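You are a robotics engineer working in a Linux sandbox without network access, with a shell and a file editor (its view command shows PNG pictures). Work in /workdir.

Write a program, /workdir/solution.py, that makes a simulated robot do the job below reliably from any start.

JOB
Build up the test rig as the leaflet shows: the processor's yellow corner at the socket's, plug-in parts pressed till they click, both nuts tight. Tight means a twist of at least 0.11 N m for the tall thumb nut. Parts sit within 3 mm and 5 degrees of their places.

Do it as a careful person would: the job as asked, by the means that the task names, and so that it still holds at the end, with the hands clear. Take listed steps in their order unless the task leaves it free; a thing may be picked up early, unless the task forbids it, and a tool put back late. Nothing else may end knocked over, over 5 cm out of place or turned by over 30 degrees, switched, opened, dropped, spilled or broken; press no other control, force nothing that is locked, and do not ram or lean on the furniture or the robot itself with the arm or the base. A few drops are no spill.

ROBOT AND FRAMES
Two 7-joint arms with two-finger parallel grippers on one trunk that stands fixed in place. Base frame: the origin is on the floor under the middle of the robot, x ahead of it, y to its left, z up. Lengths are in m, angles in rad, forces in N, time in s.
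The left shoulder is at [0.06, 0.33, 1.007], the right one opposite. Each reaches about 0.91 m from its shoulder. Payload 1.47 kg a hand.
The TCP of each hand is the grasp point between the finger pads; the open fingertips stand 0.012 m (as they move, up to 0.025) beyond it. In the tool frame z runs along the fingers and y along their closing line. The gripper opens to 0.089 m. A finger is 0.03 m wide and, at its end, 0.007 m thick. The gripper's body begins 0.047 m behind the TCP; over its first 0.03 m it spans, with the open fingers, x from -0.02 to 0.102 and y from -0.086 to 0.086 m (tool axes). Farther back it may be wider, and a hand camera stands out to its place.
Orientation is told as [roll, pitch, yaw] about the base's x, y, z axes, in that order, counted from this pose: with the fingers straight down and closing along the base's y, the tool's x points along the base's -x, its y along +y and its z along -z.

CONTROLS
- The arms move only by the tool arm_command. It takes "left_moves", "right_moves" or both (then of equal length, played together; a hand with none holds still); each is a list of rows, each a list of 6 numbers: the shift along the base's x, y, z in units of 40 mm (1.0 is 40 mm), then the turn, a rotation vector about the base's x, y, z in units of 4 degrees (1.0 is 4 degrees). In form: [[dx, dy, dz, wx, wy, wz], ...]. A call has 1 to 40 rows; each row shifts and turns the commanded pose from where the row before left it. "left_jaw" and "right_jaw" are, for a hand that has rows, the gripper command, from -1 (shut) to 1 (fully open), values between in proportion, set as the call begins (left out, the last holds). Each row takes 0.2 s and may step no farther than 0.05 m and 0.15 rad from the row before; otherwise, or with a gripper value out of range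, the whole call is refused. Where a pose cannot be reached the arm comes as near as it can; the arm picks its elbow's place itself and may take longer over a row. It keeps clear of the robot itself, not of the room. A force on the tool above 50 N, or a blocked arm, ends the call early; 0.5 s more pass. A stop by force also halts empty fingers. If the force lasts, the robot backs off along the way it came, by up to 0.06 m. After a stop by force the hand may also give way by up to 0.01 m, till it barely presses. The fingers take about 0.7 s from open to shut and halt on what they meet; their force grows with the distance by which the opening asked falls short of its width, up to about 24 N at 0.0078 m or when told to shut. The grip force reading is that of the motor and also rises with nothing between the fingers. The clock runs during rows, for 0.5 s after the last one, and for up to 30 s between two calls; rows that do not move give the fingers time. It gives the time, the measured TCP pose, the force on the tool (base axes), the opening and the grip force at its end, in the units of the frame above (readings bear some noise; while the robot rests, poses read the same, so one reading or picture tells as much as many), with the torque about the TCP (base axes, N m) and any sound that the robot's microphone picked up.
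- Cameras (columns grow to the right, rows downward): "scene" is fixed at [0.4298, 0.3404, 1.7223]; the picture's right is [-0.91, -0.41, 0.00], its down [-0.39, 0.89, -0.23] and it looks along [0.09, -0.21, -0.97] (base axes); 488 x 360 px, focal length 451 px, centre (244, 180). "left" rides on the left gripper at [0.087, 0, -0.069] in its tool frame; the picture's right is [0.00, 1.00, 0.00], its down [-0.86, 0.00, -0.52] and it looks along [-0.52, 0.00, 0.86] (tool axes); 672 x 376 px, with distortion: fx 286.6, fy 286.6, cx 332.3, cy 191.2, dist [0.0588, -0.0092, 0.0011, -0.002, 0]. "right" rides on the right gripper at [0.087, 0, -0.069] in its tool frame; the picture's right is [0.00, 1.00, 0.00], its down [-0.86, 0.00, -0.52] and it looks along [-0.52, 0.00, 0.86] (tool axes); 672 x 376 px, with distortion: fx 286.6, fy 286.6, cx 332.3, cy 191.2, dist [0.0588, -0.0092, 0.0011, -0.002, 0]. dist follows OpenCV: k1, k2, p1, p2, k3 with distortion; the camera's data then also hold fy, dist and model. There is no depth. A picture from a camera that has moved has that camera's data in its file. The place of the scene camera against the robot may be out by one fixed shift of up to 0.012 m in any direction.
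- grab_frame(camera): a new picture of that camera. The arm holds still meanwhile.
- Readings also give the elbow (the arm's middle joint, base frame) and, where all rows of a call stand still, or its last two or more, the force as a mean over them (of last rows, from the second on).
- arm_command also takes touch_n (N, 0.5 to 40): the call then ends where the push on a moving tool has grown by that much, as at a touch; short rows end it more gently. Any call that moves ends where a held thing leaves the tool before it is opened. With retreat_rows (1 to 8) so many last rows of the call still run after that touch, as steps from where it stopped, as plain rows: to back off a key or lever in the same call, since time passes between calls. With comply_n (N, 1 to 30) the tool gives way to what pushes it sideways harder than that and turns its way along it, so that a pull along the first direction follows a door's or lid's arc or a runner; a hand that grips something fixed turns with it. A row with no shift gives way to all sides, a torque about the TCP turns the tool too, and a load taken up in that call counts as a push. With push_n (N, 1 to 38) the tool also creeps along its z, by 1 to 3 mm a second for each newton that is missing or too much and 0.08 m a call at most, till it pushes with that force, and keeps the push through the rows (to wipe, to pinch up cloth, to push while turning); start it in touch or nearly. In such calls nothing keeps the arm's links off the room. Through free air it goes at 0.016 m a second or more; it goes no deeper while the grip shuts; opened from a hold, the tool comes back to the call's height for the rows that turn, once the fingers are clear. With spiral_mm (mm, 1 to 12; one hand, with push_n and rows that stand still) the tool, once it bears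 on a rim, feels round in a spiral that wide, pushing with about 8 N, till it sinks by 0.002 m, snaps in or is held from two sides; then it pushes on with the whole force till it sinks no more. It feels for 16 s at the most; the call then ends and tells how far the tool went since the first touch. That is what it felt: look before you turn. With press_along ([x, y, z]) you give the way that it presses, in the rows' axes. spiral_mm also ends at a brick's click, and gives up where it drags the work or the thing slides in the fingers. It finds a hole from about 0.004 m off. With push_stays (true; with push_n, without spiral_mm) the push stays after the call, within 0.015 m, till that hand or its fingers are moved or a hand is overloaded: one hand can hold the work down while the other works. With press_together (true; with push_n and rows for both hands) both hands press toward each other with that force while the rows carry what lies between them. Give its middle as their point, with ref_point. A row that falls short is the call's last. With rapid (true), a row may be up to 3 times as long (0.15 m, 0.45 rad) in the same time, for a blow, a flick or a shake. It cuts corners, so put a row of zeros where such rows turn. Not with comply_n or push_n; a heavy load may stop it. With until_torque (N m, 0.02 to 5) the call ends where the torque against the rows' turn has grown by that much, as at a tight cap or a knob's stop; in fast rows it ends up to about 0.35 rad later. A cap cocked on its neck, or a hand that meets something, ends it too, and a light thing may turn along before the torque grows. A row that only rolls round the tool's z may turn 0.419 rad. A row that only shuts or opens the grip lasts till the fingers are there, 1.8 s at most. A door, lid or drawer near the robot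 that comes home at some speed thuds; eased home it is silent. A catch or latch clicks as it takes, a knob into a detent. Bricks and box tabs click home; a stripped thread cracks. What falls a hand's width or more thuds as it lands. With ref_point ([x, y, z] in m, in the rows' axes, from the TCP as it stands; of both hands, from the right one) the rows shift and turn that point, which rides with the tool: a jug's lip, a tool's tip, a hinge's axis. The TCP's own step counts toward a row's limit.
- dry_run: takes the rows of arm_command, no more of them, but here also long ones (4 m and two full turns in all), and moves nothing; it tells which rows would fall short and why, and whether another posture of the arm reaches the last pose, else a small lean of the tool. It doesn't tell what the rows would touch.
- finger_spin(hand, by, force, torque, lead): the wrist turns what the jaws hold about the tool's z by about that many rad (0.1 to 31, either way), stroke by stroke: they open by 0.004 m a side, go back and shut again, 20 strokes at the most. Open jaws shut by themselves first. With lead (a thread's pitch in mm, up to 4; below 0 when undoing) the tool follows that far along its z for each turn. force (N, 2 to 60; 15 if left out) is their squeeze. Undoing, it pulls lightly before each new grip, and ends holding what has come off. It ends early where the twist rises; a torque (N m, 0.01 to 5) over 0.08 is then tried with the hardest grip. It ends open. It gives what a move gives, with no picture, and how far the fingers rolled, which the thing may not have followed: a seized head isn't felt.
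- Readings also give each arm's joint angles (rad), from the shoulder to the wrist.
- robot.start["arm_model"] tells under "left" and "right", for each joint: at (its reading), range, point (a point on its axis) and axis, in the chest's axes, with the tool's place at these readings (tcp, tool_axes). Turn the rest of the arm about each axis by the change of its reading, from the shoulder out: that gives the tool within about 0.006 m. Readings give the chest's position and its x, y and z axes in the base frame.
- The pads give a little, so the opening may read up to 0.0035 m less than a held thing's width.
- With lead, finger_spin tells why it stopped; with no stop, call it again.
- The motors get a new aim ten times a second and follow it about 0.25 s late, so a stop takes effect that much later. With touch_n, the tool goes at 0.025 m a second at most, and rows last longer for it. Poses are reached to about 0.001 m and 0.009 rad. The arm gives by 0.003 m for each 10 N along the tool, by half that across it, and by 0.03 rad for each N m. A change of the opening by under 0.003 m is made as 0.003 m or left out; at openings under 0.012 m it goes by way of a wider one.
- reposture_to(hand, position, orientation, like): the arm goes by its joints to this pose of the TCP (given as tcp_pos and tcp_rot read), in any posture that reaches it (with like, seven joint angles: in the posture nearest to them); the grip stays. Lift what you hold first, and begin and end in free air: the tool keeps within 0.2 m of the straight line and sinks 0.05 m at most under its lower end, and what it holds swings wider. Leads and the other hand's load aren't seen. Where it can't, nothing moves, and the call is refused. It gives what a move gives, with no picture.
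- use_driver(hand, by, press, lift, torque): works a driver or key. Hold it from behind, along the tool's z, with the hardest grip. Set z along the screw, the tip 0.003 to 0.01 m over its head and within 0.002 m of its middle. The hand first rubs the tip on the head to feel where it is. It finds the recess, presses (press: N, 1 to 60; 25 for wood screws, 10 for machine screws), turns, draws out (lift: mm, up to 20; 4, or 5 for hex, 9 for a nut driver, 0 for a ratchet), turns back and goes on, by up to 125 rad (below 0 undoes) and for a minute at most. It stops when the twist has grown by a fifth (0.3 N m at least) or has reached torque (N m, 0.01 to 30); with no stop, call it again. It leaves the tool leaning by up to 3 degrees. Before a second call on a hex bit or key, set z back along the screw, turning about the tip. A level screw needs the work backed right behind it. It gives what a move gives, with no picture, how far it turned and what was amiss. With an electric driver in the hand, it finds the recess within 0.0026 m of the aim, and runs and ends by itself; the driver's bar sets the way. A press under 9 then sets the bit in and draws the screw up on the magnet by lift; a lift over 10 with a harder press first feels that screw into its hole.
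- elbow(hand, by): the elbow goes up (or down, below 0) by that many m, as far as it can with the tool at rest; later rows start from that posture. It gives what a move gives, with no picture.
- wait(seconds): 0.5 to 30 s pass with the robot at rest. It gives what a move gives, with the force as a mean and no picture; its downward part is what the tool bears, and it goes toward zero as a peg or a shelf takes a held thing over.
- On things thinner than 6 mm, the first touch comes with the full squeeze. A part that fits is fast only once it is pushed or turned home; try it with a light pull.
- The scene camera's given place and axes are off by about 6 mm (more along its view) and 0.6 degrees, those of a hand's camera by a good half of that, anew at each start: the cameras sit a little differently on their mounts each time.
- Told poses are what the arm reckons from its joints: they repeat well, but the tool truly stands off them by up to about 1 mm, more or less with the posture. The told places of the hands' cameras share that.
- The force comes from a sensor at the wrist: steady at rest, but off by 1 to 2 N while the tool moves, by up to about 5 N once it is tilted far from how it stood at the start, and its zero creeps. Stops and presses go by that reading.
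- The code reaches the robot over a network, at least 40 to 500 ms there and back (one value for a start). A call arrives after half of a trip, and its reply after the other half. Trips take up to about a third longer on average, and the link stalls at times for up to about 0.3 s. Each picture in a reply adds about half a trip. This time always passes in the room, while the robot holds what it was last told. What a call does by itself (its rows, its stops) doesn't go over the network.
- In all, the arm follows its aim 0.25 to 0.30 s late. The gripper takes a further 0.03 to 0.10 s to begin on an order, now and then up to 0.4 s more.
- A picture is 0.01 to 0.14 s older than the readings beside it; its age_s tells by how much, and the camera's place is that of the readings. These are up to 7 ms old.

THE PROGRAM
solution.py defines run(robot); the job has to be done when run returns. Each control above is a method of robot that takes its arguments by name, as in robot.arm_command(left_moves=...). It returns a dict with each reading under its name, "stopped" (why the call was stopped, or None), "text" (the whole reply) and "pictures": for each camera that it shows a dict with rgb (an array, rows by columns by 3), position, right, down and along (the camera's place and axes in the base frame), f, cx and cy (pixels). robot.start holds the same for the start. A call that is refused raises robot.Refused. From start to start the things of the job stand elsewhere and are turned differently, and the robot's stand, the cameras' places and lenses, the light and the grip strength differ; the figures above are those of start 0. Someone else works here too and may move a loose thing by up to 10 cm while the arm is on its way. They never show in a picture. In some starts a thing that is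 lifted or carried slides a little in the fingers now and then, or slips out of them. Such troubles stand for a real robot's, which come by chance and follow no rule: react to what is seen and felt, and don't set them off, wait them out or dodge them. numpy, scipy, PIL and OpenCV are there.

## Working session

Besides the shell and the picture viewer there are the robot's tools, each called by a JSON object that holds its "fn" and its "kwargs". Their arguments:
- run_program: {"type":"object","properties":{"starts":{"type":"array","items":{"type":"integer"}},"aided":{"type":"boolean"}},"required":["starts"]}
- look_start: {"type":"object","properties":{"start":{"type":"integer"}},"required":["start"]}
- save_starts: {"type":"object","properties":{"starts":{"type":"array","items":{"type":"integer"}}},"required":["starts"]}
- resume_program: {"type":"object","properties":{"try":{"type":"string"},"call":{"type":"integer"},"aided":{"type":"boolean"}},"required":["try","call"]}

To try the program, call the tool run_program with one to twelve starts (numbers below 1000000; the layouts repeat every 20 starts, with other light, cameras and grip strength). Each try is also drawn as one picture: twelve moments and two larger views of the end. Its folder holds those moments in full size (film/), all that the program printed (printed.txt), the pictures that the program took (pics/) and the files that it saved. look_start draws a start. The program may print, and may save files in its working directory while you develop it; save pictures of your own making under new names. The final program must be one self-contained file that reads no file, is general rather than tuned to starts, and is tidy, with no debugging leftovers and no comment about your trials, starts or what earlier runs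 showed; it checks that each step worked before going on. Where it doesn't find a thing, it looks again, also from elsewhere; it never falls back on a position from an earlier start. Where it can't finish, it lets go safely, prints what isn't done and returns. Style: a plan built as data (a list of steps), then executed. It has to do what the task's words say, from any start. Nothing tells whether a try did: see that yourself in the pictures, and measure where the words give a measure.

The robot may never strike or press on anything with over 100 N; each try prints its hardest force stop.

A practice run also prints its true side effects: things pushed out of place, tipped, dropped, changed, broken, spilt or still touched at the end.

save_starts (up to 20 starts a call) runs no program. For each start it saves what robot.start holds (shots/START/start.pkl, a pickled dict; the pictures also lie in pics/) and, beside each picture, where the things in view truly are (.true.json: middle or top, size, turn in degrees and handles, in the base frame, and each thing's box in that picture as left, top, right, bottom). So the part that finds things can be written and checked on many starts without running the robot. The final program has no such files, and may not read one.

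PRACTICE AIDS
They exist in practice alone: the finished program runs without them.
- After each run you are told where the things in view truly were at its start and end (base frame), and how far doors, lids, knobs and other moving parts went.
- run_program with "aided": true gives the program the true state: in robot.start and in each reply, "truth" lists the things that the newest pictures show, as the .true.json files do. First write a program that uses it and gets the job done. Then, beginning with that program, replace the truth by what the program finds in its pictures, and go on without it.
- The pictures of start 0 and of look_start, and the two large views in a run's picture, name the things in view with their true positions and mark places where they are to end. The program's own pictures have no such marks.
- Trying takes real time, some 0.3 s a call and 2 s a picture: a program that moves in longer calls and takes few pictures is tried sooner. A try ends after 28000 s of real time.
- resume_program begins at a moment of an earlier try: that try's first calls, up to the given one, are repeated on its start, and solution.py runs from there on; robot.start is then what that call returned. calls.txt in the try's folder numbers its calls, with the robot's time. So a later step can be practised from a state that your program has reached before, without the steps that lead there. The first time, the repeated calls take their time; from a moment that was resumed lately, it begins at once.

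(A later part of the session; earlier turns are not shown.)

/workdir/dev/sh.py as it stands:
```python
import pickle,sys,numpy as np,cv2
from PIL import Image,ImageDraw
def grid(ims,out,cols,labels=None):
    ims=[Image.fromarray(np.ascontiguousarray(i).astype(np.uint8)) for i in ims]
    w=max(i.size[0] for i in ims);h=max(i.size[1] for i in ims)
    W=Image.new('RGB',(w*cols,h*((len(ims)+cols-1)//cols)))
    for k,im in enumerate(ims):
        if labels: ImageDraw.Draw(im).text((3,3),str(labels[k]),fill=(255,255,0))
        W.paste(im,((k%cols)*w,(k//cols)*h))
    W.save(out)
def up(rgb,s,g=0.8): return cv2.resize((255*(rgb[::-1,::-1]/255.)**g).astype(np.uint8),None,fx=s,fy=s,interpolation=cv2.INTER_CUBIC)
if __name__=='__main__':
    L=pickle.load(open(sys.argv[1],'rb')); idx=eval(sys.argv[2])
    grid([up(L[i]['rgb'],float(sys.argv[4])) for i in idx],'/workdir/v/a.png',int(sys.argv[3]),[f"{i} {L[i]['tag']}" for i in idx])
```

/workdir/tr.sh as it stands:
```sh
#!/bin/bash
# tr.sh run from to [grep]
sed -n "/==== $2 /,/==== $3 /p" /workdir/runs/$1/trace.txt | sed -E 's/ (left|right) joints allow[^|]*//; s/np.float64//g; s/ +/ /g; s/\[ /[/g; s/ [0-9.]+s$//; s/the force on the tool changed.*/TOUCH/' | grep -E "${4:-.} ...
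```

```bash
cd /workdir && cat src/i_bench.py src/j_work.py
```

```text
# ---------------------------------------------------------------- what is where

OUTLOOKS = (200, 450, 700)  # how far ahead the table is looked at


def outlook(arm, place):
    """A pose from which the arm's camera looks down on a place on the table."""
    way = np.r_[place, TABLE_Z] - arm.kinematics.shoulder
    for nearer in (0, 0.1, 0.2, 0.3):
        for lean in (31, 15, 0, -15):
            tool = tool_pose((0, 0, 0), 180 + np.arctan2(way[1], way[0]) / DEG / 2, lean)
            camera = tool @ CAMERA_MOUNT
            tool = shifted(tool, np.r_[place - nearer * way[:2], TABLE_Z] - 400 * camera[:3, 2] - camera[:3, 3])
            if arm.kinematics.posture(tool) is not None:
                return tool
    raise Trouble("a place on the table cannot be looked at")


def levelled(thing):
    """The pose in which a thing would lie flat on the table."""
    up = thing.pose[2, :3]
    axis = np.round(up / np.abs(up).max() / 1.999)
    pose = thing.pose @ frame(axes=rotation(np.cross(axis, up)))
    return on_table(thing.shape, shifted(pose, thing.middle - apply(pose, thing.shape.middle)))


def calibrate(arm, rig, views, with_fingers):
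    """Finds how a camera sits on its hand, from views of the rig and, once that is roughly known, of its fingers."""
    reaches = (3, 2) if with_fingers else (16, 8, 4, 2)
    on_rig, on_fingers = [], []
    for view in views:
        view.pose, whole_hand = view.tool @ arm.mount, view.fingers
        on_rig.append(fit([rig], [view], [], (6, 6, 6, 1, 1, 2), rig.pose, reaches))
        view.fingers = whole_hand[2:]
        on_fingers.append(fit(whole_hand[:2], [view], [rig], (2, 2, 2, 0.3, 0.3, 0.3), view.tool, (5, 3, 2)))
        view.fingers = whole_hand
    if min(seen.quality for seen in on_rig) < 0.5:
        raise Trouble("the rig is not where it was seen")

    def misfit(seen, motion, about):
        weights = np.linalg.cholesky(seen.information + 1e-6 * np.eye(6)).T
        return weights @ (untwist(inverse(about) @ motion @ about) - seen.change)

    def residuals(unknown):
        mount, (x, y, z, yaw), slack = arm.mount @ twist(unknown[:6]), unknown[6:10], unknown[10:].reshape(-1, 6)
        rig_motion = rig.pose @ at(x, y, z, yaw) @ inverse(rig.pose)
        terms = [unknown[:6] / (5, 5, 5, 0.01, 0.01, 0.01), [z / 0.5], *slack / (0.15, 0.15, 0.15, 1e-3, 1e-3, 1e-3)]
        for view, rig_seen, fingers_seen, error in zip(views, on_rig, on_fingers, slack):
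            terms.append(misfit(rig_seen, view.pose @ inverse(view.tool @ twist(error) @ mount) @ rig_motion, rig.pose))
            if with_fingers:
                terms.append(np.arcsinh(0.3 * misfit(fingers_seen, view.pose @ inverse(view.tool @ mount), view.tool)))
        return np.concatenate(terms)

    unknown = least_squares(residuals, np.zeros(10 + 6 * len(views)), x_scale="jac").x
    arm.mount = arm.mount @ twist(unknown[:6])
    rig.pose = rig.pose @ at(*unknown[6:8], 0, unknown[9])


class Bench:
    """Both arms, and the things on the table as they were last seen."""

    def __init__(self, robot):
        self.link = Link(robot)
        self.arms = [Arm(self.link, side) for side in ("left", "right")]
        self.rig, *pads = [Thing(name, shape, at(z=TABLE_Z), lost=True)
                           for name, shape in (("rig", RIG), ("tray", TRAY), ("holder", HOLDER))]
        stores = {pad.name: pad for pad in pads}
        self.parts = {}
        for step in PLAN:
            store = stores.get(step.store)
            pose = store.pose @ step.stored if store else on_table(step.shape, step.stored)
            self.parts[step.name] = Thing(step.name, step.shape, pose, store, lost=not store)
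        self.things = [self.rig, *pads, *self.parts.values()]
        self.easel = None
        self.overviews = []

    def base_of(self, thing):
        return self.base_of(thing.on) if isinstance(thing.on, Thing) else thing

    def group(self, base):
        return [thing for thing in self.things if self.base_of(thing) is base and (thing is base or not thing.lost)]

    def besides(self, *things):
        return [thing for thing in self.things if thing not in things and not (thing.lost or self.base_of(thing).lost)]

    def held_by(self, arm):
        return [thing for thing in self.things if thing.on is arm]

    # ------------------------------------------------------------ getting about

    def rise(self, arm, extra=0.0):
        height = carried(arm.pose, self.in_hand(arm))[2, 3] - arm.pose[2, 3] + extra
        if height > 8:
            arm.move(raised(arm.pose, height))

    def in_hand(self, arm):
        """What an arm holds, with its pose brought up to date."""
        held = self.held_by(arm)
        for thing in held:
            thing.pose = arm.pose @ thing.in_tool
        return held

    def park(self, arm):
        if length(gap(arm.pose, arm.parking)[0]) > 30:
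            self.rise(arm)
            arm.swing_to(arm.parking)

    def travel(self, arm, goal):
        """Goes to a high pose, over everything, with the other arm out of the way."""
        for other in self.arms:
            if other is not arm:
                self.park(other)
        self.rise(arm)
        sag = arm.sag(goal)
        if sag > 8 and arm.kinematics.posture(raised(goal, sag)) is not None:
            self.rise(arm, sag)
            arm.swing_to(raised(goal, sag))
            arm.move(goal)
        else:
            arm.swing_to(goal)

    def look(self, arm):
        self.in_hand(arm)
        return arm.look()

    # ------------------------------------------------------------ finding things

    def overview(self, arm, places):
        views = []
        for place in places:
            self.travel(arm, outlook(arm, np.array(place, float)))
            if arm.opening > 30 and not self.held_by(arm):
                arm.grip(20)
            views.append(self.look(arm))
        return views

    def survey(self):
        views = {arm: self.overview(arm, [(x, 180 * arm.outward) for x in OUTLOOKS]) for arm in self.arms}
        self.overviews = [view for arm in self.arms for view in views[arm]]
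        return views

    def find(self, base, views, within=np.inf):
        """Searches views for a thing that lies on the table, with all that it bears."""
        group, others = self.group(base), self.besides(*self.group(base))
        origin = at(*base.middle[:2], TABLE_Z)
        allowed = np.linalg.norm(CELLS - base.middle[:2], axis=2) < within
        score, found = search(moved(group, inverse(origin)), views, others, 360, allowed)
        if score > 0.15:
            for thing in group:
                thing.pose = found @ inverse(origin) @ thing.pose
            base.lost = False
        return not base.lost

    def find_again(self, base):
        """Looks round the place where a thing was, then over the whole table."""
        place = base.middle[:2]
        arm = min(self.arms, key=lambda arm: length(place - arm.kinematics.shoulder[:2]))
        if place.any() and self.find(base, self.overview(arm, [place - (80, 0), place + (40, 0)]), 180):
            return
        self.survey()
        if not self.find(base, self.overviews):
            raise Trouble(f"the {base.name} cannot be found")

    def get_bearings(self):
        """Finds the rig, calibrates both cameras over it and finds everything else."""
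        surveyed = self.survey()
        if not self.find(self.rig, self.overviews):
            raise Trouble("the rig cannot be found")
        self.easel = Thing("easel", EASEL, self.rig.pose @ at(245))
        for arm in reversed(self.arms):
            views = []
            for yaw, opening in ((90, FULL_OPENING), (180, 60), (-90, 30)):
                poses = [tool_pose(apply(self.rig.pose, (-back, 0, 145)), yaw) for back in (0, 40, 80)]
                for pose in [pose for pose in poses if arm.kinematics.posture(pose) is not None][:1]:
                    self.travel(arm, pose)
                    arm.grip(opening)
                    views.append(self.look(arm))
            for with_fingers in (False, True):
                calibrate(arm, self.rig, views, with_fingers)
            for view in surveyed[arm]:
                view.pose = view.tool @ arm.mount
        for thing in self.things:
            if thing.lost:
                self.find(thing, self.overviews)

    def track(self, base, view, wide=False):
        """Refines the pose of a thing that lies on the table, with all that it bears."""
        group = self.group(base)
        Fit(levelled(base) @ inverse(base.pose), *[None] * 4).move(group)
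        large = len(group) > 1 or base is self.rig
        spread = (4, 4, 0.7, 0.15, 0.15, 2) if large else (4, 4, 0.3, 0.01, 0.01, 5)
        seen = fit(group, [view], self.besides(*group), spread, reaches=(12, 5, 2) if wide else (5, 2))
        if seen.quality < 0.3:
            base.lost = True
            raise Trouble(f"the {base.name} is not where it was")
        seen.move(group)

    def free_spots(self):
        """Bare places on the table, as (cost, place)."""
        seen, covered = mosaic(self.overviews, 0)
        bare = np.uint8(covered & (np.abs(sharpened(seen)) < (0.06, 0.08, 0.08)).all(-1))
        for thing in (*self.besides(), self.easel):
            corners = (thing.vertices[:, :2] - AREA[0]) / CELL
            cv2.fillConvexPoly(bare, cv2.convexHull(np.int32(corners[:, ::-1])), 0)
        room = cv2.distanceTransform(np.pad(bare, 1), cv2.DIST_L2, 5)[1:-1, 1:-1] * CELL
        costs = np.where(room > 32, 40 / (room + 1) + np.linalg.norm(CELLS - (480, 0), axis=2) / 200, np.inf)
        spots = []
        while len(spots) < 6 and costs.min() < np.inf:
            cell = np.unravel_index(costs.argmin(), costs.shape)
            spots.append((costs[cell], CELLS[cell]))
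            costs[np.linalg.norm(CELLS - CELLS[cell], axis=2) < 60] = np.inf
        return spots


# ---------------------------------------------------------------- the work

ATTEMPTS = 8
NUT_TORQUE = 0.15  # N m
NUT_PITCH = 0.7
PLUG_FORCES = (12, 20, 28, 36)


class Builder(Bench):
    def route_for(self, step):
        """A route to the seat if there is one, else to a place on the table from which there may be one."""
        part = self.parts[step.name]
        obstacles = [*self.besides(part), self.easel]
        route = best_route(part, step, self.arms, obstacles, to_seat(step, self.rig))
        if route:
            route.seat = frame(step.seat[:3, 3], (inverse(self.rig.pose) @ route.target)[:3, :3])
            return route
        spots = self.free_spots()
        for resting in (at(), frame(axes=levelled(part)[:3, :3])):
            route = best_route(part, step, self.arms, obstacles, to_table(part.shape, resting, spots))
            if route:
                return route
        raise Trouble(f"there is no way to take the {part.name}")

    # ------------------------------------------------------------ taking

    def sight(self, part, arm, wide=False):
        """Refines the pose of a part that is about to be taken."""
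        view = self.look(arm)
        self.track(self.base_of(part), view, wide)
        if part.on is not None:
            seen = fit([part], [view], self.besides(part), (0.7, 0.7, 0.05, 0.05, 0.05, 1), reaches=(4, 2))
            if seen.quality < 0.3:
                part.lost = True
                raise Trouble(f"the {part.name} is not in its place")
            seen.move([part])
        elif part.pose[2, 2] < 0.9:
            turn = at(*part.middle) @ turned(z=180) @ at(*-part.middle)
            as_is, about = [fit(moved([part], motion), [view], self.besides(part), (2, 2, 0.3, 0.01, 0.01, 3), reaches=(4, 2))
                            for motion in (np.eye(4), turn)]
            if about.quality > as_is.quality + 0.03:
                part.pose = about.motion @ turn @ part.pose

    def take(self, part, route):
        arm, planned = route.arm, Thing(part.name, part.shape, part.pose)
        self.travel(arm, carried(part.pose @ route.grip))
        arm.grip(route.opening)
        over = part.vertices[:, 2].max() - fingers(part.pose @ route.grip, 20)[0].vertices[:, 2].min()
        for room in (15, 4):
            self.sight(part, arm, wide=True)
            if length(part.middle - planned.middle) > 8 or angle_between(part.pose, planned.pose) > 12:
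                raise Trouble(f"the {part.name} lies otherwise than planned")
            arm.move(raised(part.pose @ route.grip, over + room))
        self.sight(part, arm)
        if arm.feel(part.pose @ route.grip) > 2.5:
            raise Trouble(f"the fingers met something on the way to the {part.name}")
        arm.grip(0)
        off = untwist(inverse(arm.pose) @ part.pose @ route.grip)
        part.pose = arm.pose @ twist(off * (1, 0, 1, 0, 1, 0)) @ inverse(route.grip)
        seen = self.fit_held(part, self.look(arm), (0.7, 0.1, 0.2, 0.1, 0.7, 0.1))
        if not self.grips(route) or seen.quality < 0.3:
            arm.grip(route.opening)
            raise Trouble(f"the fingers did not close on the {part.name} as planned")
        seen.move([part])
        part.on, part.in_tool = arm, inverse(arm.pose) @ part.pose

    @staticmethod
    def grips(route):
        return max(0.5, route.hold.width - 4) < route.arm.opening < route.hold.width + 2

    def fit_held(self, part, view, spread, slide=0.0):
        """Fits a held part, starting from a slide downward. The spreads count along the tool's level axes."""
        about = at(*part.middle, yaw=heading(view.tool @ turned(z=90)) - 90)
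        seen = fit(moved([part], at(z=-slide)), [view], self.besides(part), spread, raised(about, -slide), (4, 2))
        seen.motion = seen.motion @ at(z=-slide)
        return seen

    def check_held(self, part, view):
        """Follows a part that has slid in the fingers."""
        still = self.fit_held(part, view, (0.1, 0.05, 0.1, 0.05, 0.1, 0.05))
        slid = max((self.fit_held(part, view, (0.2, 0.1, 1.2, 0.1, 2, 0.1), slide) for slide in (0, 2, 4, 6.5, 9)),
                   key=lambda seen: seen.quality)
        if max(still.quality, slid.quality) < 0.3:
            raise Trouble(f"the {part.name} has slipped")
        note("held", still.quality, slid.quality, apply(slid.motion, part.middle) - part.middle, angle_between(slid.motion, np.eye(4)))
        if slid.quality > still.quality + 0.03:
            slid.move([part])
            part.in_tool = inverse(view.tool) @ part.pose

    # ------------------------------------------------------------ putting

    def bring(self, part, target):
        self.travel(part.on, carried(target @ inverse(part.in_tool), [Thing(part.name, part.shape, target)]))

    def let_go(self, part, route, base):
        arm = part.on
        self.in_hand(arm)
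        arm.grip(route.release)
        part.on = base
        arm.move(raised(arm.pose, 45), 15)

    def set_down(self, part, route):
        arm = part.on
        self.bring(part, route.target)
        self.check_held(part, self.look(arm))
        goal = route.target @ inverse(part.in_tool)
        arm.move(raised(goal, 25))
        if arm.feel(raised(goal, 4)) > 8:
            raise Trouble("the place on the table is not free")
        arm.feel(raised(goal, -4), 2, 1)
        self.let_go(part, route, None)
        part.pose = levelled(part)

    def install(self, step, part, route):
        arm = part.on

        def goal(height):
            return self.rig.pose @ raised(route.seat, height) @ inverse(part.in_tool)

        def height():
            return arm.pose[2, 3] - goal(0)[2, 3]

        self.bring(part, self.rig.pose @ route.seat)
        for room in (20, 5, 2):
            view = self.look(arm)
            self.check_held(part, view)
            self.track(self.rig, view, wide=room > 2)
            arm.move(goal(step.lead_in + room))
        arm.settle(goal(step.lead_in + 2), part.in_tool[:3, 3])
        note("aimed", untwist(inverse(self.rig.pose @ route.seat) @ arm.pose @ part.in_tool)[:3])
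        arm.feel(goal(-3), 2.5, 1.5)
        note("touch", height(), arm.reading("force"))
        if step.fixing != "drop" and height() > step.lead_in - 1.5:
            arm.push(8, spiral_mm=3)
            note("spiral", height())
        if step.fixing == "screw":
            self.tighten(arm)
            note("tight", height())
        elif step.fixing == "plug" or TEST_LAY and step.fixing == "lay":
            for force in PLUG_FORCES if step.fixing == "plug" else (12, 22):
                arm.push(force)
                note("push", force, height())
                if "snap" in self.link.reply["text"]:
                    break
            arm.push(1.5, 5)
            note("eased", height())
        self.let_go(part, route, self.rig)
        part.pose = self.rig.pose @ route.seat
        view = self.look(arm)
        self.track(self.rig, view)
        seen = fit([part], [view], self.besides(part), (0.7, 0.7, 1.5, 2, 2, 2), reaches=(6, 3, 2))
        if seen.quality < 0.3:
            raise Trouble(f"the {part.name} is not in its seat")

    def tighten(self, arm):
        for _ in range(5):
            stopped = self.link.call("finger_spin", hand=arm.side, by=31, force=15, torque=NUT_TORQUE, lead=NUT_PITCH)["stopped"]
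            arm.aim = arm.pose
            if stopped:
                return
        raise Trouble("the nut does not come tight")

    def carry_out(self, step):
        part, route = self.parts[step.name], None
        for _ in range(ATTEMPTS):
            try:
                for base in (self.rig, self.base_of(part)):
                    if base.lost:
                        self.find_again(base)
                if not isinstance(part.on, Arm):
                    route = self.route_for(step)
                    self.take(part, route)
                if route.seat is not None:
                    self.install(step, part, route)
                    return True
                self.set_down(part, route)
            except Trouble as trouble:
                print(f"{step.name}: {trouble}")
                if isinstance(part.on, Arm) and not self.grips(route):
                    self.in_hand(part.on)
                    print("DROPPED", part.middle)
                    self.overview(part.on, [part.middle[:2] - (80, 0), part.middle[:2] + (40, 0)])
                    part.on, part.lost = None, True
                    return False
                if part.on is self.rig or part.lost and part.on:
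                    return False
        return False


def run(robot):
    builder = Builder(robot)
    builder.get_bearings()
    for step in PLAN:
        if not builder.carry_out(step):
            print("not done:", step.name)
    for arm in builder.arms:
        builder.park(arm)
```

```bash
cd /workdir && cat dev/tail.py dev/ld.py dev/ed.py dev/t4.py; df -h /workdir | tail -1; du -sh runs
```

```text
# ======== dev tail
import pickle as _pk, time as _tm, sys as _sys, os as _os, traceback as _tb
np.set_printoptions(suppress=True, precision=2, linewidth=200)
_T = open('trace.txt', 'w', buffering=1); _N = [0, 0]; _B = [None]; _FITS = []
def note(*a): print('   *', *[round(x, 2) if isinstance(x, float) else x for x in a], file=_T)
def _d(six): return np.r_[six[:3], six[3:] / DEG]
class _Rob:
    def __init__(s, r): s.r = r; s.start = r.start; s.Refused = r.Refused
    def __getattr__(s, n):
        if n.startswith('__') or n == 'r': raise AttributeError(n)
        def f(**k):
            try: rep = getattr(s.r, n)(**k)
            except s.r.Refused as e:
                print('REFUSED', n, e, file=_T); raise
            _N[0] += 1
            if n == 'grab_frame':
                _N[1] += 1; p = rep['pictures'][k['camera']]; p['n'] = _N[0]
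                cv2.imwrite(f'p{_N[0]}.png', p['rgb'][..., ::-1], [cv2.IMWRITE_PNG_COMPRESSION, 1])
                print(_N[0], 'pic', k['camera'], *[(t['centre'], t.get('yaw')) for t in rep.get('truth', []) if _B[0] and _B[0] in t['name']], file=_T); return rep
            h = k.get('hand') or ('left' if 'left_moves' in k else 'right')
            o = {a: (round(b, 2) if isinstance(b, float) else b) for a, b in k.items() if not a.endswith('moves') and a not in ('hand', 'position', 'orientation', 'like', 'press_along')}
            extra = ' | '.join(l for l in rep['text'].split('\n') if not l.startswith(('time', 'left_', 'right_', 'chest', 'left joints', 'right joints')) and l.strip())
            print(_N[0], f"{rep['time']:.0f}s", n[:4], h[0], o or '', np.array(rep[h + '_tcp_pos']) * 1000, 'F', np.array(rep[h + '_force']), 'w', round(rep[h + '_width'] * 1000, 1), extra[:400], file=_T)
            return rep
        return f
_vi = View.__init__
def _vinit(s, picture, *a):
    _vi(s, picture, *a); s.meta = ({k: v for k, v in picture.items() if k != 'rgb'}, a)
View.__init__ = _vinit
_fit = fit
def fit(things, views, others, spread, about=None, reaches=(6, 3, 2)):
    t = _tm.process_time(); r = _fit(things, views, others, spread, about, reaches)
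    who = _sys._getframe(1).f_code.co_name
    if who != 'search':
        sh = {id(v): k for k, v in globals().items() if isinstance(v, Shape)}
        _FITS.append(dict(who=who, things=[(x.name, sh[id(x.shape)], x.pose) for x in things], others=[(x.name, sh[id(x.shape)], x.pose) for x in others], views=[(v.meta, v.pose) for v in views], spread=spread, about=about, reaches=reaches, motion=r.motion))
        if who != 'fit_held' or spread[0] > 0.5: print(f'     fit#{len(_FITS) - 1} {who} {things[0].name} q{r.quality:.2f} n{r.count}', _d(r.change), f'{_tm.process_time() - t:.1f}s', file=_T)
    return r
_search = search
def search(things, *a, **k):
    r = _search(things, *a, **k); print('     search', things[0].name, round(r[0], 2), r[1] is not None and (r[1][:2, 3], round(heading(r[1]))), file=_T); return r
_best_route = best_route
def best_route(part, *a, **k):
    t = _tm.process_time(); r = _best_route(part, *a, **k)
    print('     route', r and (r.arm.side, round(r.cost, 1), 'w', r.hold.width, 'lean', round(lean_of(part.pose @ r.grip)), round(lean_of(r.target @ r.grip)), 'yaw', round(heading(part.pose @ r.grip @ FINGERS_DOWN)), round(heading(r.target @ r.grip @ FINGERS_DOWN)), r.opening, r.release, r.target[:3, 3]), f'{_tm.process_time() - t:.1f}s', file=_T); return r
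_cal = calibrate
def calibrate(arm, *a):
    _cal(arm, *a); note('mount', arm.side, _d(untwist(inverse(CAMERA_MOUNT) @ arm.mount)))
class _P(_pk.Pickler):
    def persistent_id(s, o):
        if isinstance(o, Shape): return next(k for k, v in globals().items() if v is o)
        if isinstance(o, _Rob): return 'ROBOT'
        if isinstance(o, type) and globals().get(o.__name__) is o: return o.__name__
class _U(_pk.Unpickler):
    def persistent_load(s, k): return globals()[k]
def _save(b, name):
    keep = [(v, v.image) for v in b.overviews]
    for v, im in keep: v.image = im.astype(np.float16)
    rep = b.link.reply; b.link.reply = {k: v for k, v in rep.items() if k != 'pictures'}
    with open(name, 'wb') as f: _P(f).dump((b, _N[0]))
    b.link.reply = rep
    for v, im in keep: v.image = im
_co = Builder.carry_out
def _carry(s, step):
    k = [x.name for x in PLAN].index(step.name)
    if k < _FROM: return True
    if k >= _UNTIL: return False
    _B[0] = dict(processor='test processor', cooler='processor cooler').get(step.name, step.name.replace('first ', '').replace('second ', ''))
    print(f'==== {k} {step.name} (call {_N[0]})', file=_T); _save(s, f'state{k}.pkl'); return _co(s, step)
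Builder.carry_out = _carry
TEST_LAY = True
_run = run; _FROM = 0; _UNTIL = int('@UNTIL@'); _STATE = '@STATE@'
def print(*a, _p=print, **k):
    _p(*a, **k)
    if 'file' not in k: _p('!!!!', *a, file=_T)
def run(robot):
    global ROBOT, _FROM
    ROBOT = _Rob(robot)
    if _STATE:
        b, _N[0] = _U(open(_STATE, 'rb')).load(); _FROM = int(_STATE.split('state')[-1][:-4])
        for v in b.overviews: v.image = v.image.astype(np.float32)
        Builder.__init__ = lambda s, r: s.__dict__.update(b.__dict__); Builder.get_bearings = lambda s: None
    try: _run(ROBOT)
    except Exception: print(_tb.format_exc()[-900:])
    finally: _pk.dump(_FITS, open('fits.pkl', 'wb')); print('cpu', round(_tm.process_time()))
import glob,pickle,sys
for f in sorted(glob.glob('/workdir/src/[a-z]_*.py')): exec(compile(open(f).read(),f,'exec'))
from sh import grid,up
np.set_printoptions(suppress=True,precision=2,linewidth=170)
def data5():
    L=pickle.load(open('/workdir/runs/005_start11/log.pkl','rb'));V=[]
    M={h:pickle.load(open(f'/workdir/dev/mount_{h}.pkl','rb')) for h in('left','right')};k={'left':0,'right':0}
    for p in L:
        h=p['hand'];d=M[h][0]
        if p['tag']=='rig': d=M[h][1][k[h]];k[h]+=1
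        v=View(p,p['tool'],p['opening'],CAMERA_MOUNT@twist(np.r_[d[:3],d[3:]/1000]),np.array([1.06,1.02,1.005] if h=='left' else [1.04,1.037,1.05]));v.tag=p['tag'];v.tool=p['tool'];v.opening=p['opening'];v.hand=h;v.fingers=fingers(p["tool"],p["opening"]);V.append(v)
    return V
def ortho(V,T,xs,ys,z,s,gridmm=10):
    X,Y=np.meshgrid(np.arange(xs[1],xs[0],-s),np.arange(ys[1],ys[0],-s),indexing='ij')
    P=apply(T,np.stack([X,Y,np.full_like(X,z)],-1));st=[]
    for v in V:
        px=v.project(P);im=cv2.remap(v.image,px.astype(np.float32),None,cv2.INTER_CUBIC);im[~v.inside(px)]=np.nan
        im[(px[...,1]>235)&(np.abs(np.abs(px[...,0]-332)-130)<50)]=np.nan;st.append(im)
    import warnings;warnings.simplefilter('ignore')
    im=np.nan_to_num(np.nanmedian(st,0));im=np.ascontiguousarray((255*np.clip(im/255,0,1)**0.65).astype(np.uint8))
    for x in range(int(np.ceil(xs[0]/gridmm))*gridmm,int(xs[1])+1,gridmm):
        r=int(round((xs[1]-x)/s));cv2.putText(im,str(x),(0,r-2),0,0.4,(255,255,0),1)
        for y in range(int(np.ceil(ys[0]/gridmm))*gridmm,int(ys[1])+1,gridmm):
            c=int(round((ys[1]-y)/s));cv2.circle(im,(c,r),1,(255,0,255),-1);cv2.putText(im,str(y),(c-10,10),0,0.4,(255,255,0),1)
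    return im
def crops(V,c,r,n=6,size=330,g=0.65):
    out=[]
    for k,v in enumerate(V):
        p=v.project(np.array(c,float));d=length(v.pose[:3,3]-c);q=r/d*v.focal*1.15
        if not v.inside(p,q*0.4) or (p[1]>245 and abs(abs(p[0]-332)-140)<55): continue
        M=np.array([[-size/2/q,0,size/2+p[0]*size/2/q],[0,-size/2/q,size/2+p[1]*size/2/q]])
        im=cv2.warpAffine((255*(v.image/255)**g).astype(np.uint8),M,(size,size),flags=cv2.INTER_CUBIC)
        cv2.putText(im,str(k),(3,14),0,0.5,(255,255,0),1);out.append((d,im))
    out.sort(key=lambda t:t[0]);out=[o[1] for o in out[:n]]
    return out+[np.zeros((size,size,3))]*(n-len(out))
def world5():
    TP=at(379.5,183.3,740,2.31);TT=at(275,-206.8,740)
    L=[('rig',RIG,at(380.5,-30.3,740,-3.22)),('holder',HOLDER,TP),('tray',TRAY,TT),('long',LONG_SINK,at(409.46,-288.7,746,5.5)@turned(y=90)),('square',SQUARE_SINK,at(538.14,-195.5,740,-4.6)),
    ('cpu',PROCESSOR,TT@at(0,0,18)),('cooler',COOLER,at(359.6,-214.1,740,1.33)),('nut',NUT,at(254.7,-257.6,748)),('nut2',NUT,at(293,-293.7,748)),('fan',FAN,at(475.4,-222.2,740,11.45)),
    ('m1',MEMORY,TP@at(-20,0,8)),('m2',MEMORY,TP@at(22,0,8)),('beeper',BEEPER,TP@at(-120,43,8)),('start',STARTER,TP@at(-120,-37,8)),('display',DISPLAY,TP@at(-70.2,43,8)@turned(y=-1.5)),('clock',CLOCK,TP@at(-70.2,-37,8)@turned(y=-1)),
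    ('gfx',GRAPHICS,TP@at(120,6,8)@turned(y=-1.8)),('net',NETWORK,TP@at(68.2,38,8)@turned(y=-2)),('flash',FLASH,TP@at(68.2,-47,8)@turned(y=-1.7))]
    return [Thing(*l) for l in L]
def fits(run): return pickle.load(open(f'/workdir/runs/{run}/fits.pkl','rb'))
def fview(run,v):
    (p,a),pose=v;p=dict(p,rgb=cv2.imread(f"/workdir/runs/{run}/p{p['n']}.png")[...,::-1]);w=View(p,*a);w.pose=pose;w.n=p['n'];return w
def fthings(L): return [Thing(n,globals()[s],p) for n,s,p in L]
def crop(v,c,r,size=400,things=(),others=(),g=0.7,col=(0,255,255)):
    p=v.project(np.array(c,float));d=length(v.pose[:3,3]-c);q=r/d*v.focal;k=size/2/q
    M=np.array([[k,0,size/2-p[0]*k],[0,k,size/2-p[1]*k]])
    im=cv2.warpAffine((255*np.clip(v.image/255,0,1)**g).astype(np.uint8),M,(size,size),flags=cv2.INTER_CUBIC)
    for t in things:
        e=Edges(v,t,[o for o in (*things,*others) if o is not t],2)
        if len(e.points):
            for x in e.pixels@M[:,:2].T+M[:,2]: cv2.circle(im,tuple(int(round(a)) for a in x),1,col,-1)
    cv2.putText(im,str(getattr(v,'n','')),(3,14),0,0.5,(255,255,0),1);return im
def show(ims,cols,name='/workdir/v/o.png'):
    ims=list(ims)+[np.zeros_like(ims[0])]*(-len(ims)%cols)
    cv2.imwrite(name,np.vstack([np.hstack(ims[i:i+cols]) for i in range(0,len(ims),cols)])[...,::-1])
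def fshow(run,ks,r=40,size=330,both=True):
    F=fits(run);out=[]
    for k in ks:
        f=F[k];v=fview(run,f['views'][0]);T=moved(fthings(f['things']),f['motion'])
        if both: out.append(crop(v,T[0].middle,r,size))
        out.append(crop(v,T[0].middle,r,size,T,fthings(f['others'])))
    return out
class _U(pickle.Unpickler):
    def persistent_load(s,k): return globals().get(k)
def state(run,k):
    b=_U(open(f'/workdir/runs/{run}/state{k}.pkl','rb')).load()[0]
    for v in b.overviews: v.image=v.image.astype(np.float32)
    return b
def spotmap(b):
    seen,cov=mosaic(b.overviews,0);sh=sharpened(seen)
    im=np.clip(128+seen*200,0,255).astype(np.uint8);im2=np.clip(128+sh*600,0,255).astype(np.uint8)
    for c,p in b.free_spots(): cv2.circle(im,tuple(int(a) for a in ((p-AREA[0])/CELL)[::-1]),16,(255,0,0),1)
    return np.ascontiguousarray(im[::-1,::-1]),np.ascontiguousarray(im2[::-1,::-1])
def sub(f,*pairs):
    f='/workdir/'+f;s=open(f).read()
    for a,b in zip(pairs[::2],pairs[1::2]):
        assert s.count(a)==1,(f,s.count(a),a);s=s.replace(a,b)
    open(f,'w').write(s)
def between(f,a,b,new):
    f='/workdir/'+f;s=open(f).read();i=s.index(a);j=s.index(b,i+1) if b else len(s)
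    open(f,'w').write(s[:i]+new+s[j:])
from ld import *
import time
st=pickle.load(open('../shots/11/start.pkl','rb'))
class R: start=st
B=Builder(R);W=world5()
for t,n in zip(B.things,'rig tray holder long square cpu cooler nut nut2 fan m2 m1 clock display start beeper gfx net flash'.split()):
    w=[x for x in W if x.name==n][0];t.pose=w.pose;t.lost=False
B.easel=Thing('easel',EASEL,B.rig.pose@at(245))
B.free_spots=lambda:[(0,np.array((560.,-100))),(0.2,np.array((560.,30)))]
for x in OUTLOOKS: print(outlook(B.arms[0],np.array([x,180.]))[:3,3],lean_of(outlook(B.arms[0],np.array([x,180.]))))
for step in PLAN:
    p=B.parts[step.name]
    for _ in range(3):
        t=time.time();r,direct=B.route_for(step)
        print(step.name,direct,r.arm.side,round(r.cost,1),'w',r.hold.width,'lean',round(lean_of(p.pose@r.grip)),round(lean_of(r.target@r.grip)),'yaw',round(heading(p.pose@r.grip@FINGERS_DOWN)),round(heading(r.target@r.grip@FINGERS_DOWN)),r.opening,r.release,(r.grip@at(0,0,finger_reach(r.hold.width)))[:3,3],round(time.time()-t,1))
        p.pose=r.target
        if direct: p.on=B.rig;p.pose=B.rig.pose@frame(step.seat[:3,3],(inverse(B.rig.pose)@r.target)[:3,:3]);break
        p.pose=levelled(p)
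/dev/vda        252G  3.5G   78G   5% /
2.0G	runs
```

```bash
cd /workdir && ./tr.sh 008_start11 0 3 '====|!!!!|\*|route|heard|TOUCH|search' 170 | head -60; ./tr.sh 008_start11 3 9 '====|\*|heard|push_n' 170 | head -70
```

```text
==== 0 long heat sink (call 35)
 route None
 route ('left', (13.0), 'w', 48.2, 'lean', 45, -25, 'yaw', -176, -135, 62.2, 56.2, array([590.18, 232.18, 742.02]))
!!!! long heat sink: the long heat sink lies otherwise than planned
 route None
 route ('right', (13.2), 'w', 48.2, 'lean', -20, 50, 'yaw', -175, -90, 62.2, 56.2, array([570. , 128.92, 742.02]))
 * held 0.93 0.93 [0. -0.12 -0.66] 0.26
55 107s arm_ r {'touch_n': 2} [569.8 113.9 767.2] F [0.4 0.1 0.3] w 47.9 stopped in row 6 (right hand): TOUCH
 route ('left', (1.0), 'w', 11.8, 'lean', 0, 0, 'yaw', 180, 87, 25.8, 14.8, array([396.17, -18.78, 760.5 ]))
 * held 0.93 0.93 [0.05 0.04 -1.83] 0.09
 * held 0.93 0.94 [0. -0.01 -1.78] 0.17
 * held 0.92 0.93 [0. 0.01 -1.8 ] 0.18
 * aimed [0.17 -0.11 4.64]
78 137s arm_ l {'touch_n': 2.5} [396.6 -19.1 792.5] F [-0.2 0.1 0.1] w 12.2 stopped in row 4 (left hand): TOUCH
 * touch 2.24 [-0.2 0.1 0.1]
 * spiral 2.44
 * push 12 1.94
81 149s arm_ l {'push_n': 22} [395.8 -18.9 790.8] F [-3.3 4.8 23.5] w 12.2 heard: snap
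 * push 22 0.54
 * eased 0.54
==== 1 square heat sink (call 85)
 route ('right', (0.9), 'w', 28, 'lean', 0, 0, 'yaw', 175, 177, 42, 36, array([434.07, -54.96, 760.3 ]))
!!!! square heat sink: the square heat sink is not where it was
 search square heat sink 0.48 (array([519.38, -288.95]), -89)
 route ('right', (0.9), 'w', 28, 'lean', 0, 0, 'yaw', 176, 177, 42, 36, array([434.07, -54.96, 760.3 ]))
 * held 0.72 0.72 [-0.05 -0.01 -0.04] 0.05
 * held 0.74 0.74 [-0.03 0.02 -0.03] 0.09
 * held 0.79 0.79 [-0.04 0.01 -0.03] 0.1
 * aimed [-0.71 -0.16 3.85]
121 201s arm_ r {'touch_n': 2.5} [434.9 -55.4 790.9] F [-0.4 -0.4 0.9] w 28.1 stopped in row 5 (right hand): TOUCH
 * touch 0.55 [-0.4 -0.4 0.9]
 * push 12 0.35
123 205s arm_ r {'push_n': 22} [435. -55.5 789.4] F [-5.3 -4. 23.8] w 28.1 heard: snap
 * push 22 -0.95
 * eased -0.95
==== 2 processor (call 127)
 route ('right', (2.6), 'w', 40.3, 'lean', 0, 0, 'yaw', -180, 177, 54.3, 48.3, array([344.83, -16.38, 767.2 ]))
 * held 0.75 0.76 [-0.1 0.03 0.21] 0.49
 * held 0.72 0.72 [-0.12 0.02 0.35] 0.26
 * held 0.7 0.74 [0.21 -0.09 -2.76] 12.41
 * aimed [-0.03 0.35 7.11]
149 235s arm_ r {'touch_n': 2.5} [339.6 -15.5 792.6] F [-0.3 -1.3 1.4] w 39.9 stopped in row 5 (right hand): TOUCH
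 * touch 4.1 [-0.3 -1.3 1.4]
==== 3 cooler (call 152)
==== 3 cooler (call 152)
 * held 0.86 0.86 [-0.06 0.11 0.09] 0.1
 * held 0.83 0.83 [-0.02 0.14 0.11] 0.1
 * held 0.82 0.83 [-0.03 0.16 0.3 ] 0.12
 * aimed [0.17 0.15 13.92]
 * touch 0.62 [0.6 -0.1 0.8]
258 390s arm_ r {'push_n': 12} [345.3 -16.6 799.6] F [-0.8 -2.6 11.7] w 54.7 
 * push 12 0.42
259 392s arm_ r {'push_n': 22} [345.5 -16.4 798.3] F [-2.2 -2.8 21.2] w 54.7 
 * push 22 -0.88
260 394s arm_ r {'push_n': 1.5} [345. -16.8 798.7] F [0.5 -0.6 0.6] w 54.7 
 * eased -0.48
==== 4 first thumb nut (call 263)
 * held 0.89 0.89 [0.12 0.18 -0.3 ] 0.96
 * held 0.83 0.82 [0.09 0.1 -0.41] 1.54
 * held 0.73 0.74 [0.15 0.13 -0.37] 1.25
 * aimed [-0.27 -0.01 10.1 ]
 * touch 4.19 [-0.2 -0.6 0.8]
 * tight -2.51
==== 5 second thumb nut (call 294)
 * held 0.87 0.88 [-0.14 0.09 -0.23] 0.55
 * held 0.81 0.82 [-0.06 0.14 -0.26] 0.56
 * held 0.7 0.72 [-0.06 0.08 -0.57] 1.79
 * aimed [-0.19 0.15 10.73]
 * touch 4.73 [-0.1 -0.5 0.7]
 * tight -1.47
==== 6 fan (call 321)
 * held 0.9 0.91 [-0.02 -0.48 -0.29] 0.1
 * held 0.86 0.85 [0.02 -0.09 -0.2 ] 0.59
 * held 0.79 0.78 [0.02 -0.22 -0.31] 0.79
 * aimed [-0. -0.4 5.49]
 * touch 3.1 [-0.3 -0.8 1. ]
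343 807s arm_ r {'push_n': 8, 'spiral_mm': 3} [343.9 -15.8 817.1] F [0.7 0. 1.2] w 50.2 the right tool went since the first touch: [-0.0015, -0.0021, -0.0018] | stopped i
 * spiral 1.1
344 809s arm_ r {'push_n': 12} [344.1 -15.2 816.2] F [-0.5 -2. 12.1] w 50.2 
 * push 12 0.2
345 811s arm_ r {'push_n': 22} [344.3 -15.6 815.1] F [-2.7 -3.3 23.3] w 50.2 heard: snap
 * push 22 -0.9
346 813s arm_ r {'push_n': 1.5} [344.4 -15.5 815.1] F [2.2 1.2 -0.4] w 50.2 
 * eased -0.9
==== 7 first memory module (call 349)
 * held 0.93 0.94 [0.02 0.28 -0.79] 1.42
 * held 0.9 0.92 [-0.11 0.34 -0.94] 1.59
 * held 0.89 0.91 [-0.06 0.26 -0.88] 1.53
 * aimed [0.26 0.38 7.24]
 * touch 3.44 [-1.3 -0.2 1. ]
375 856s arm_ l {'push_n': 12} [344.1 -89.8 799.1] F [-3.7 2.3 13. ] w 6.5 
 * push 12 0.54
376 858s arm_ l {'push_n': 20} [343.6 -89.4 797.9] F [-5.5 4.6 21.8] w 6.5 heard: snap
 * push 20 -0.66
377 859s arm_ l {'push_n': 1.5} [343.7 -89.5 797.9] F [-3.5 -1.4 0.8] w 6.5 
 * eased -0.66
==== 8 second memory module (call 380)
 * held 0.95 0.94 [-0.27 0.33 -0.44] 0.53
 * held 0.94 0.94 [-0.15 0.17 -0.27] 0.33
 * held 0.92 0.92 [-0.19 0.2 -0.32] 0.39
 * aimed [0. 0.16 7.83]
 * touch 2.13 [-1.5 0.1 0.3]
405 899s arm_ l {'push_n': 12} [343.4 -111.8 799.1] F [-3.9 1.8 12.4] w 6.5 
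 * push 12 0.73
406 901s arm_ l {'push_n': 20} [343.2 -111.6 797.8] F [-6. 5.6 23.1] w 6.5 heard: snap
 * push 20 -0.57
407 903s arm_ l {'push_n': 1.5} [343.3 -111.6 797.9] F [-3.4 -1.7 1.3] w 6.5 
 * eased -0.47
==== 9 clock module (call 410)
```

```bash
cd /workdir && ./tr.sh 008_start11 9 11 '.' 170 | head -110
```

```text
==== 9 clock module (call 410)
 route ('left', (1.2), 'w', 5.8, 'lean', 0, 0, 'yaw', 92, 87, 19.8, 13.8, array([281.73, -60.37, 760.42]))
411 909s arm_ l [343.7 -110.5 875.1] F [-1.3 -0.4 0.8] w 8.0 
412 912s repo l [308.6 144.2 875.3] F [-1.1 -0.2 0.8] w 8.0 
413 912s arm_ l {'left_jaw': -0.55} [308.7 144. 875.4] F [-1. -0.3 0.8] w 20.1 
414 pic left ([0.309, 0.144, 0.765], -88.0)
 fit#303 track holder q0.85 n2474 [-0.37 0.48 -1.5 -0.23 -0.1 -0.1 ]
 fit#304 sight clock module q0.80 n198 [-0.28 0.17 0. 0. -0.01 1.42]
415 915s arm_ l [308.1 144.3 822.3] F [-0.9 -0.2 0.8] w 20.1 
416 pic left ([0.309, 0.144, 0.765], -88.0)
 fit#305 track holder q0.79 n1670 [0.23 -0.15 -0.73 -0.02 -0.04 0.02]
 fit#306 sight clock module q0.74 n177 [-0.26 -0.04 0. -0. -0.01 0.71]
417 916s arm_ l [307.8 142.6 811.6] F [-0.9 -0.1 0.5] w 20.1 
418 pic left ([0.309, 0.144, 0.765], -88.0)
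 fit#307 track holder q0.79 n1494 [-0.04 -0.01 -0.71 -0.02 -0.06 0.08]
 fit#308 sight clock module q0.66 n181 [-0.09 -0.01 0. -0. -0. 0.08]
419 919s arm_ l {'touch_n': 3.0} [307.9 142.9 782.9] F [-1.5 -0.2 1. ] w 20.1 
420 920s arm_ l {'left_jaw': -1.0} [308. 142.8 784.3] F [-1. -0.2 1.1] w 5.3 
421 pic left ([0.308, 0.143, 0.766], -86.0)
 fit#309 fit_held clock module q0.20 n84 [-0.08 0.09 -0.03 -0.01 -0.05 -0.01]
422 921s arm_ l {'left_jaw': -0.55} [307.9 142.9 784.3] F [-1.4 -0.1 1. ] w 20.1 
!!!! clock module: the fingers did not close on the clock module as planned
 route ('left', (1.2), 'w', 5.8, 'lean', 0, 0, 'yaw', 94, 87, 19.8, 13.8, array([281.73, -60.37, 760.42]))
423 924s arm_ l [307.7 142.8 875.6] F [-1.2 -0.2 0.5] w 20.1 
424 924s repo l [308.1 144.4 875.4] F [-1.3 0. 0.5] w 20.1 
425 925s arm_ l {'left_jaw': -0.55} [308.1 144.3 875.4] F [-1.3 -0.1 0.5] w 20.1 
426 pic left ([0.308, 0.143, 0.765], -88.0)
 fit#310 track holder q0.86 n2411 [-0.88 0.31 -1.62 -0.21 -0.02 -0.11]
 fit#311 sight clock module q0.81 n199 [0.1 -0.3 -0. 0. 0. 0.74]
427 928s arm_ l [307. 144.2 821.8] F [-1. -0.1 0.8] w 20.1 
428 pic left ([0.308, 0.143, 0.765], -88.0)
 fit#312 track holder q0.80 n1662 [0.03 -0.52 -1.05 -0.02 0.05 -0.02]
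 fit#313 sight clock module q0.74 n188 [-0.07 0.3 0. -0. -0.01 -0.48]
429 930s arm_ l [306.7 142.8 811.9] F [-1.1 -0.3 0.5] w 20.1 
430 pic left ([0.308, 0.143, 0.765], -88.0)
 fit#314 track holder q0.80 n1497 [-0.11 0.11 -0.73 0.01 -0.06 0.02]
 fit#315 sight clock module q0.66 n174 [-0.04 -0.08 0. -0. -0.01 0.22]
431 932s arm_ l {'touch_n': 3.0} [306.5 143.1 783.4] F [-1. -0.2 0.8] w 20.1 
432 933s arm_ l {'left_jaw': -1.0} [306.8 143. 783.6] F [-0.6 -0.1 0.9] w 5.3 
433 pic left ([0.307, 0.143, 0.766], -86.0)
 fit#316 fit_held clock module q0.24 n86 [0.18 0.12 -0.01 -0.01 0.01 -0.01]
434 934s arm_ l {'left_jaw': -0.55} [306.8 143. 783.5] F [-1.1 -0.1 0.8] w 20.1 
!!!! clock module: the fingers did not close on the clock module as planned
 route ('left', (1.2), 'w', 5.8, 'lean', 0, 0, 'yaw', 94, 87, 19.8, 13.8, array([281.73, -60.37, 760.42]))
435 937s arm_ l [306.8 142.6 875.3] F [-1. -0.2 0.7] w 20.1 
436 938s repo l [306.7 144.2 875.3] F [-0.9 -0.4 0.8] w 20.1 
437 938s arm_ l {'left_jaw': -0.55} [306.7 144.1 875.3] F [-1. -0.3 0.8] w 20.1 
438 pic left ([0.307, 0.143, 0.765], -87.0)
 fit#317 track holder q0.85 n2423 [-1.78 -0.22 -1.53 -0.2 0.23 0.08]
 fit#318 sight clock module q0.80 n201 [0.33 0.21 0. -0. 0. 0.32]
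439 941s arm_ l [304.9 143.9 822.3] F [-1.1 0. 0.7] w 20.1 
440 pic left ([0.307, 0.143, 0.765], -87.0)
 fit#319 track holder q0.79 n1659 [0.18 0.03 -0.87 0.08 0.11 -0.14]
 fit#320 sight clock module q0.77 n187 [0.06 -0.04 0. 0. -0.01 -0.81]
441 943s arm_ l [305.6 143. 812. ] F [-1. -0.3 0.8] w 20.1 
442 pic left ([0.307, 0.143, 0.765], -87.0)
 fit#321 track holder q0.79 n1516 [0.07 -0.29 -0.7 0.02 0.03 0.06]
 fit#322 sight clock module q0.66 n184 [-0.06 0.1 0. -0. -0.01 0.05]
443 945s arm_ l {'touch_n': 3.0} [305.5 143.3 783.3] F [-0.9 0.1 1.4] w 20.1 
444 946s arm_ l {'left_jaw': -1.0} [305.9 143.1 783.5] F [0.1 -0.4 1.1] w 5.3 
445 pic left ([0.306, 0.143, 0.766], -86.0)
 fit#323 fit_held clock module q0.27 n86 [0.03 0.13 -0.03 -0.01 -0.01 -0.02]
446 948s arm_ l {'left_jaw': -0.55} [305.9 143.2 783.5] F [-0.9 -0.2 1.2] w 20.1 
!!!! clock module: the fingers did not close on the clock module as planned
 route ('left', (1.2), 'w', 5.8, 'lean', 0, 0, 'yaw', 94, 87, 19.8, 13.8, array([281.73, -60.37, 760.42]))
447 950s arm_ l [305.9 143.2 875.4] F [-0.9 -0.4 0.8] w 20.1 
448 951s repo l [306. 143.1 875.3] F [-0.9 -0.4 0.8] w 20.1 
449 952s arm_ l {'left_jaw': -0.55} [306. 143.1 875.3] F [-0.8 -0.4 0.8] w 20.1 
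450 pic left ([0.306, 0.143, 0.765], -87.0)
 fit#324 track holder q0.86 n2415 [-0.31 0.15 -1.36 -0.2 0.16 0. ]
 fit#325 sight clock module q0.83 n199 [0.18 0.08 0. 0. 0.01 -0.15]
451 954s arm_ l [305. 144.5 823.2] F [-1.3 0.1 0.9] w 20.1 
452 pic left ([0.306, 0.143, 0.765], -87.0)
 fit#326 track holder q0.80 n1686 [-0.15 0.1 -0.71 0.01 0.05 -0.01]
 fit#327 sight clock module q0.81 n190 [0.12 -0.14 -0. 0. -0.01 -0.78]
453 956s arm_ l [305.6 144. 812.1] F [-1. 0.2 1.1] w 20.1 
454 pic left ([0.306, 0.143, 0.765], -87.0)
 fit#328 track holder q0.80 n1562 [0.2 -0.15 -0.89 0.04 0.06 0.04]
 fit#329 sight clock module q0.67 n183 [0.11 0.1 -0. -0. -0. -0.44]
455 958s arm_ l {'touch_n': 3.0} [305.9 144.3 783.6] F [-1.3 0.2 0.7] w 20.1 
456 959s arm_ l {'left_jaw': -1.0} [306. 144.1 783.6] F [-1.2 0.1 1.2] w 5.3 
457 pic left ([0.306, 0.143, 0.766], -87.0)
 fit#330 fit_held clock module q0.21 n86 [0.05 0.08 -0.01 -0.01 0.02 -0.01]
458 960s arm_ l {'left_jaw': -0.55} [306. 144.1 783.6] F [-1.1 0.2 1.2] w 20.1 
!!!! clock module: the fingers did not close on the clock module as planned
 route ('left', (1.2), 'w', 5.8, 'lean', 0, 0, 'yaw', 92, 87, 19.8, 13.8, array([281.73, -60.37, 760.42]))
459 963s arm_ l [306.2 145.1 875.6] F [-1.2 0.1 0.8] w 20.1 
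460 964s repo l [305.9 143.2 875.7] F [-1. 0.5 0.9] w 20.1 
461 964s arm_ l {'left_jaw': -0.55} [305.9 143.3 875.6] F [-1. 0.4 0.8] w 20.1 
462 pic left ([0.306, 0.143, 0.765], -87.0)
 fit#331 track holder q0.86 n2506 [-0.41 -0.1 -1.39 -0.22 0.13 -0.08]
 fit#332 sight clock module q0.83 n196 [-0.03 0.21 -0. 0. 0. 0.86]
463 967s arm_ l [305.4 144.2 821.9] F [-1.3 -0.2 1. ] w 20.1 
464 pic left ([0.306, 0.143, 0.765], -87.0)
 fit#333 track holder q0.79 n1666 [0.28 0.39 -0.8 0.06 -0.03 0.09]
 fit#334 sight clock module q0.76 n188 [-0.05 -0.29 -0. 0. -0. -0.35]
465 969s arm_ l [305.4 144.1 811.7] F [-1. 0. 0.9] w 20.1 
466 pic left ([0.306, 0.143, 0.765], -87.0)
 fit#335 track holder q0.80 n1543 [-0.05 -0.15 -0.53 0.04 0.01 -0.09]
 fit#336 sight clock module q0.60 n183 [0.03 -0.02 0. -0. -0.01 -0.12]
467 971s arm_ l {'touch_n': 3.0} [305.6 144. 783.8] F [-1. -0.2 1. ] w 20.1 
468 972s arm_ l {'left_jaw': -1.0} [305.7 144.1 783.9] F [-0.2 0. 0.9] w 5.3 
469 pic left ([0.306, 0.143, 0.766], -87.0)
 fit#337 fit_held clock module q0.22 n87 [-0.23 0.08 -0.03 -0. 0.02 -0.01]
470 974s arm_ l {'left_jaw': -0.55} [305.6 144.1 783.9] F [-0.8 -0.1 0.8] w 20.1 
!!!! clock module: the fingers did not close on the clock module as planned
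 route ('left', (1.2), 'w', 5.8, 'lean', 0, 0, 'yaw', 93, 87, 19.8, 13.8, array([281.73, -60.37, 760.42]))
471 976s arm_ l [305.6 144.2 875.3] F [-0.7 -0.2 0.8] w 20.1 
472 977s repo l [305.8 144.1 875.2] F [-0.9 0.1 0.9] w 20.1 
473 978s arm_ l {'left_jaw': -0.55} [305.7 144.1 875.1] F [-0.9 0. 0.9] w 20.1 
```

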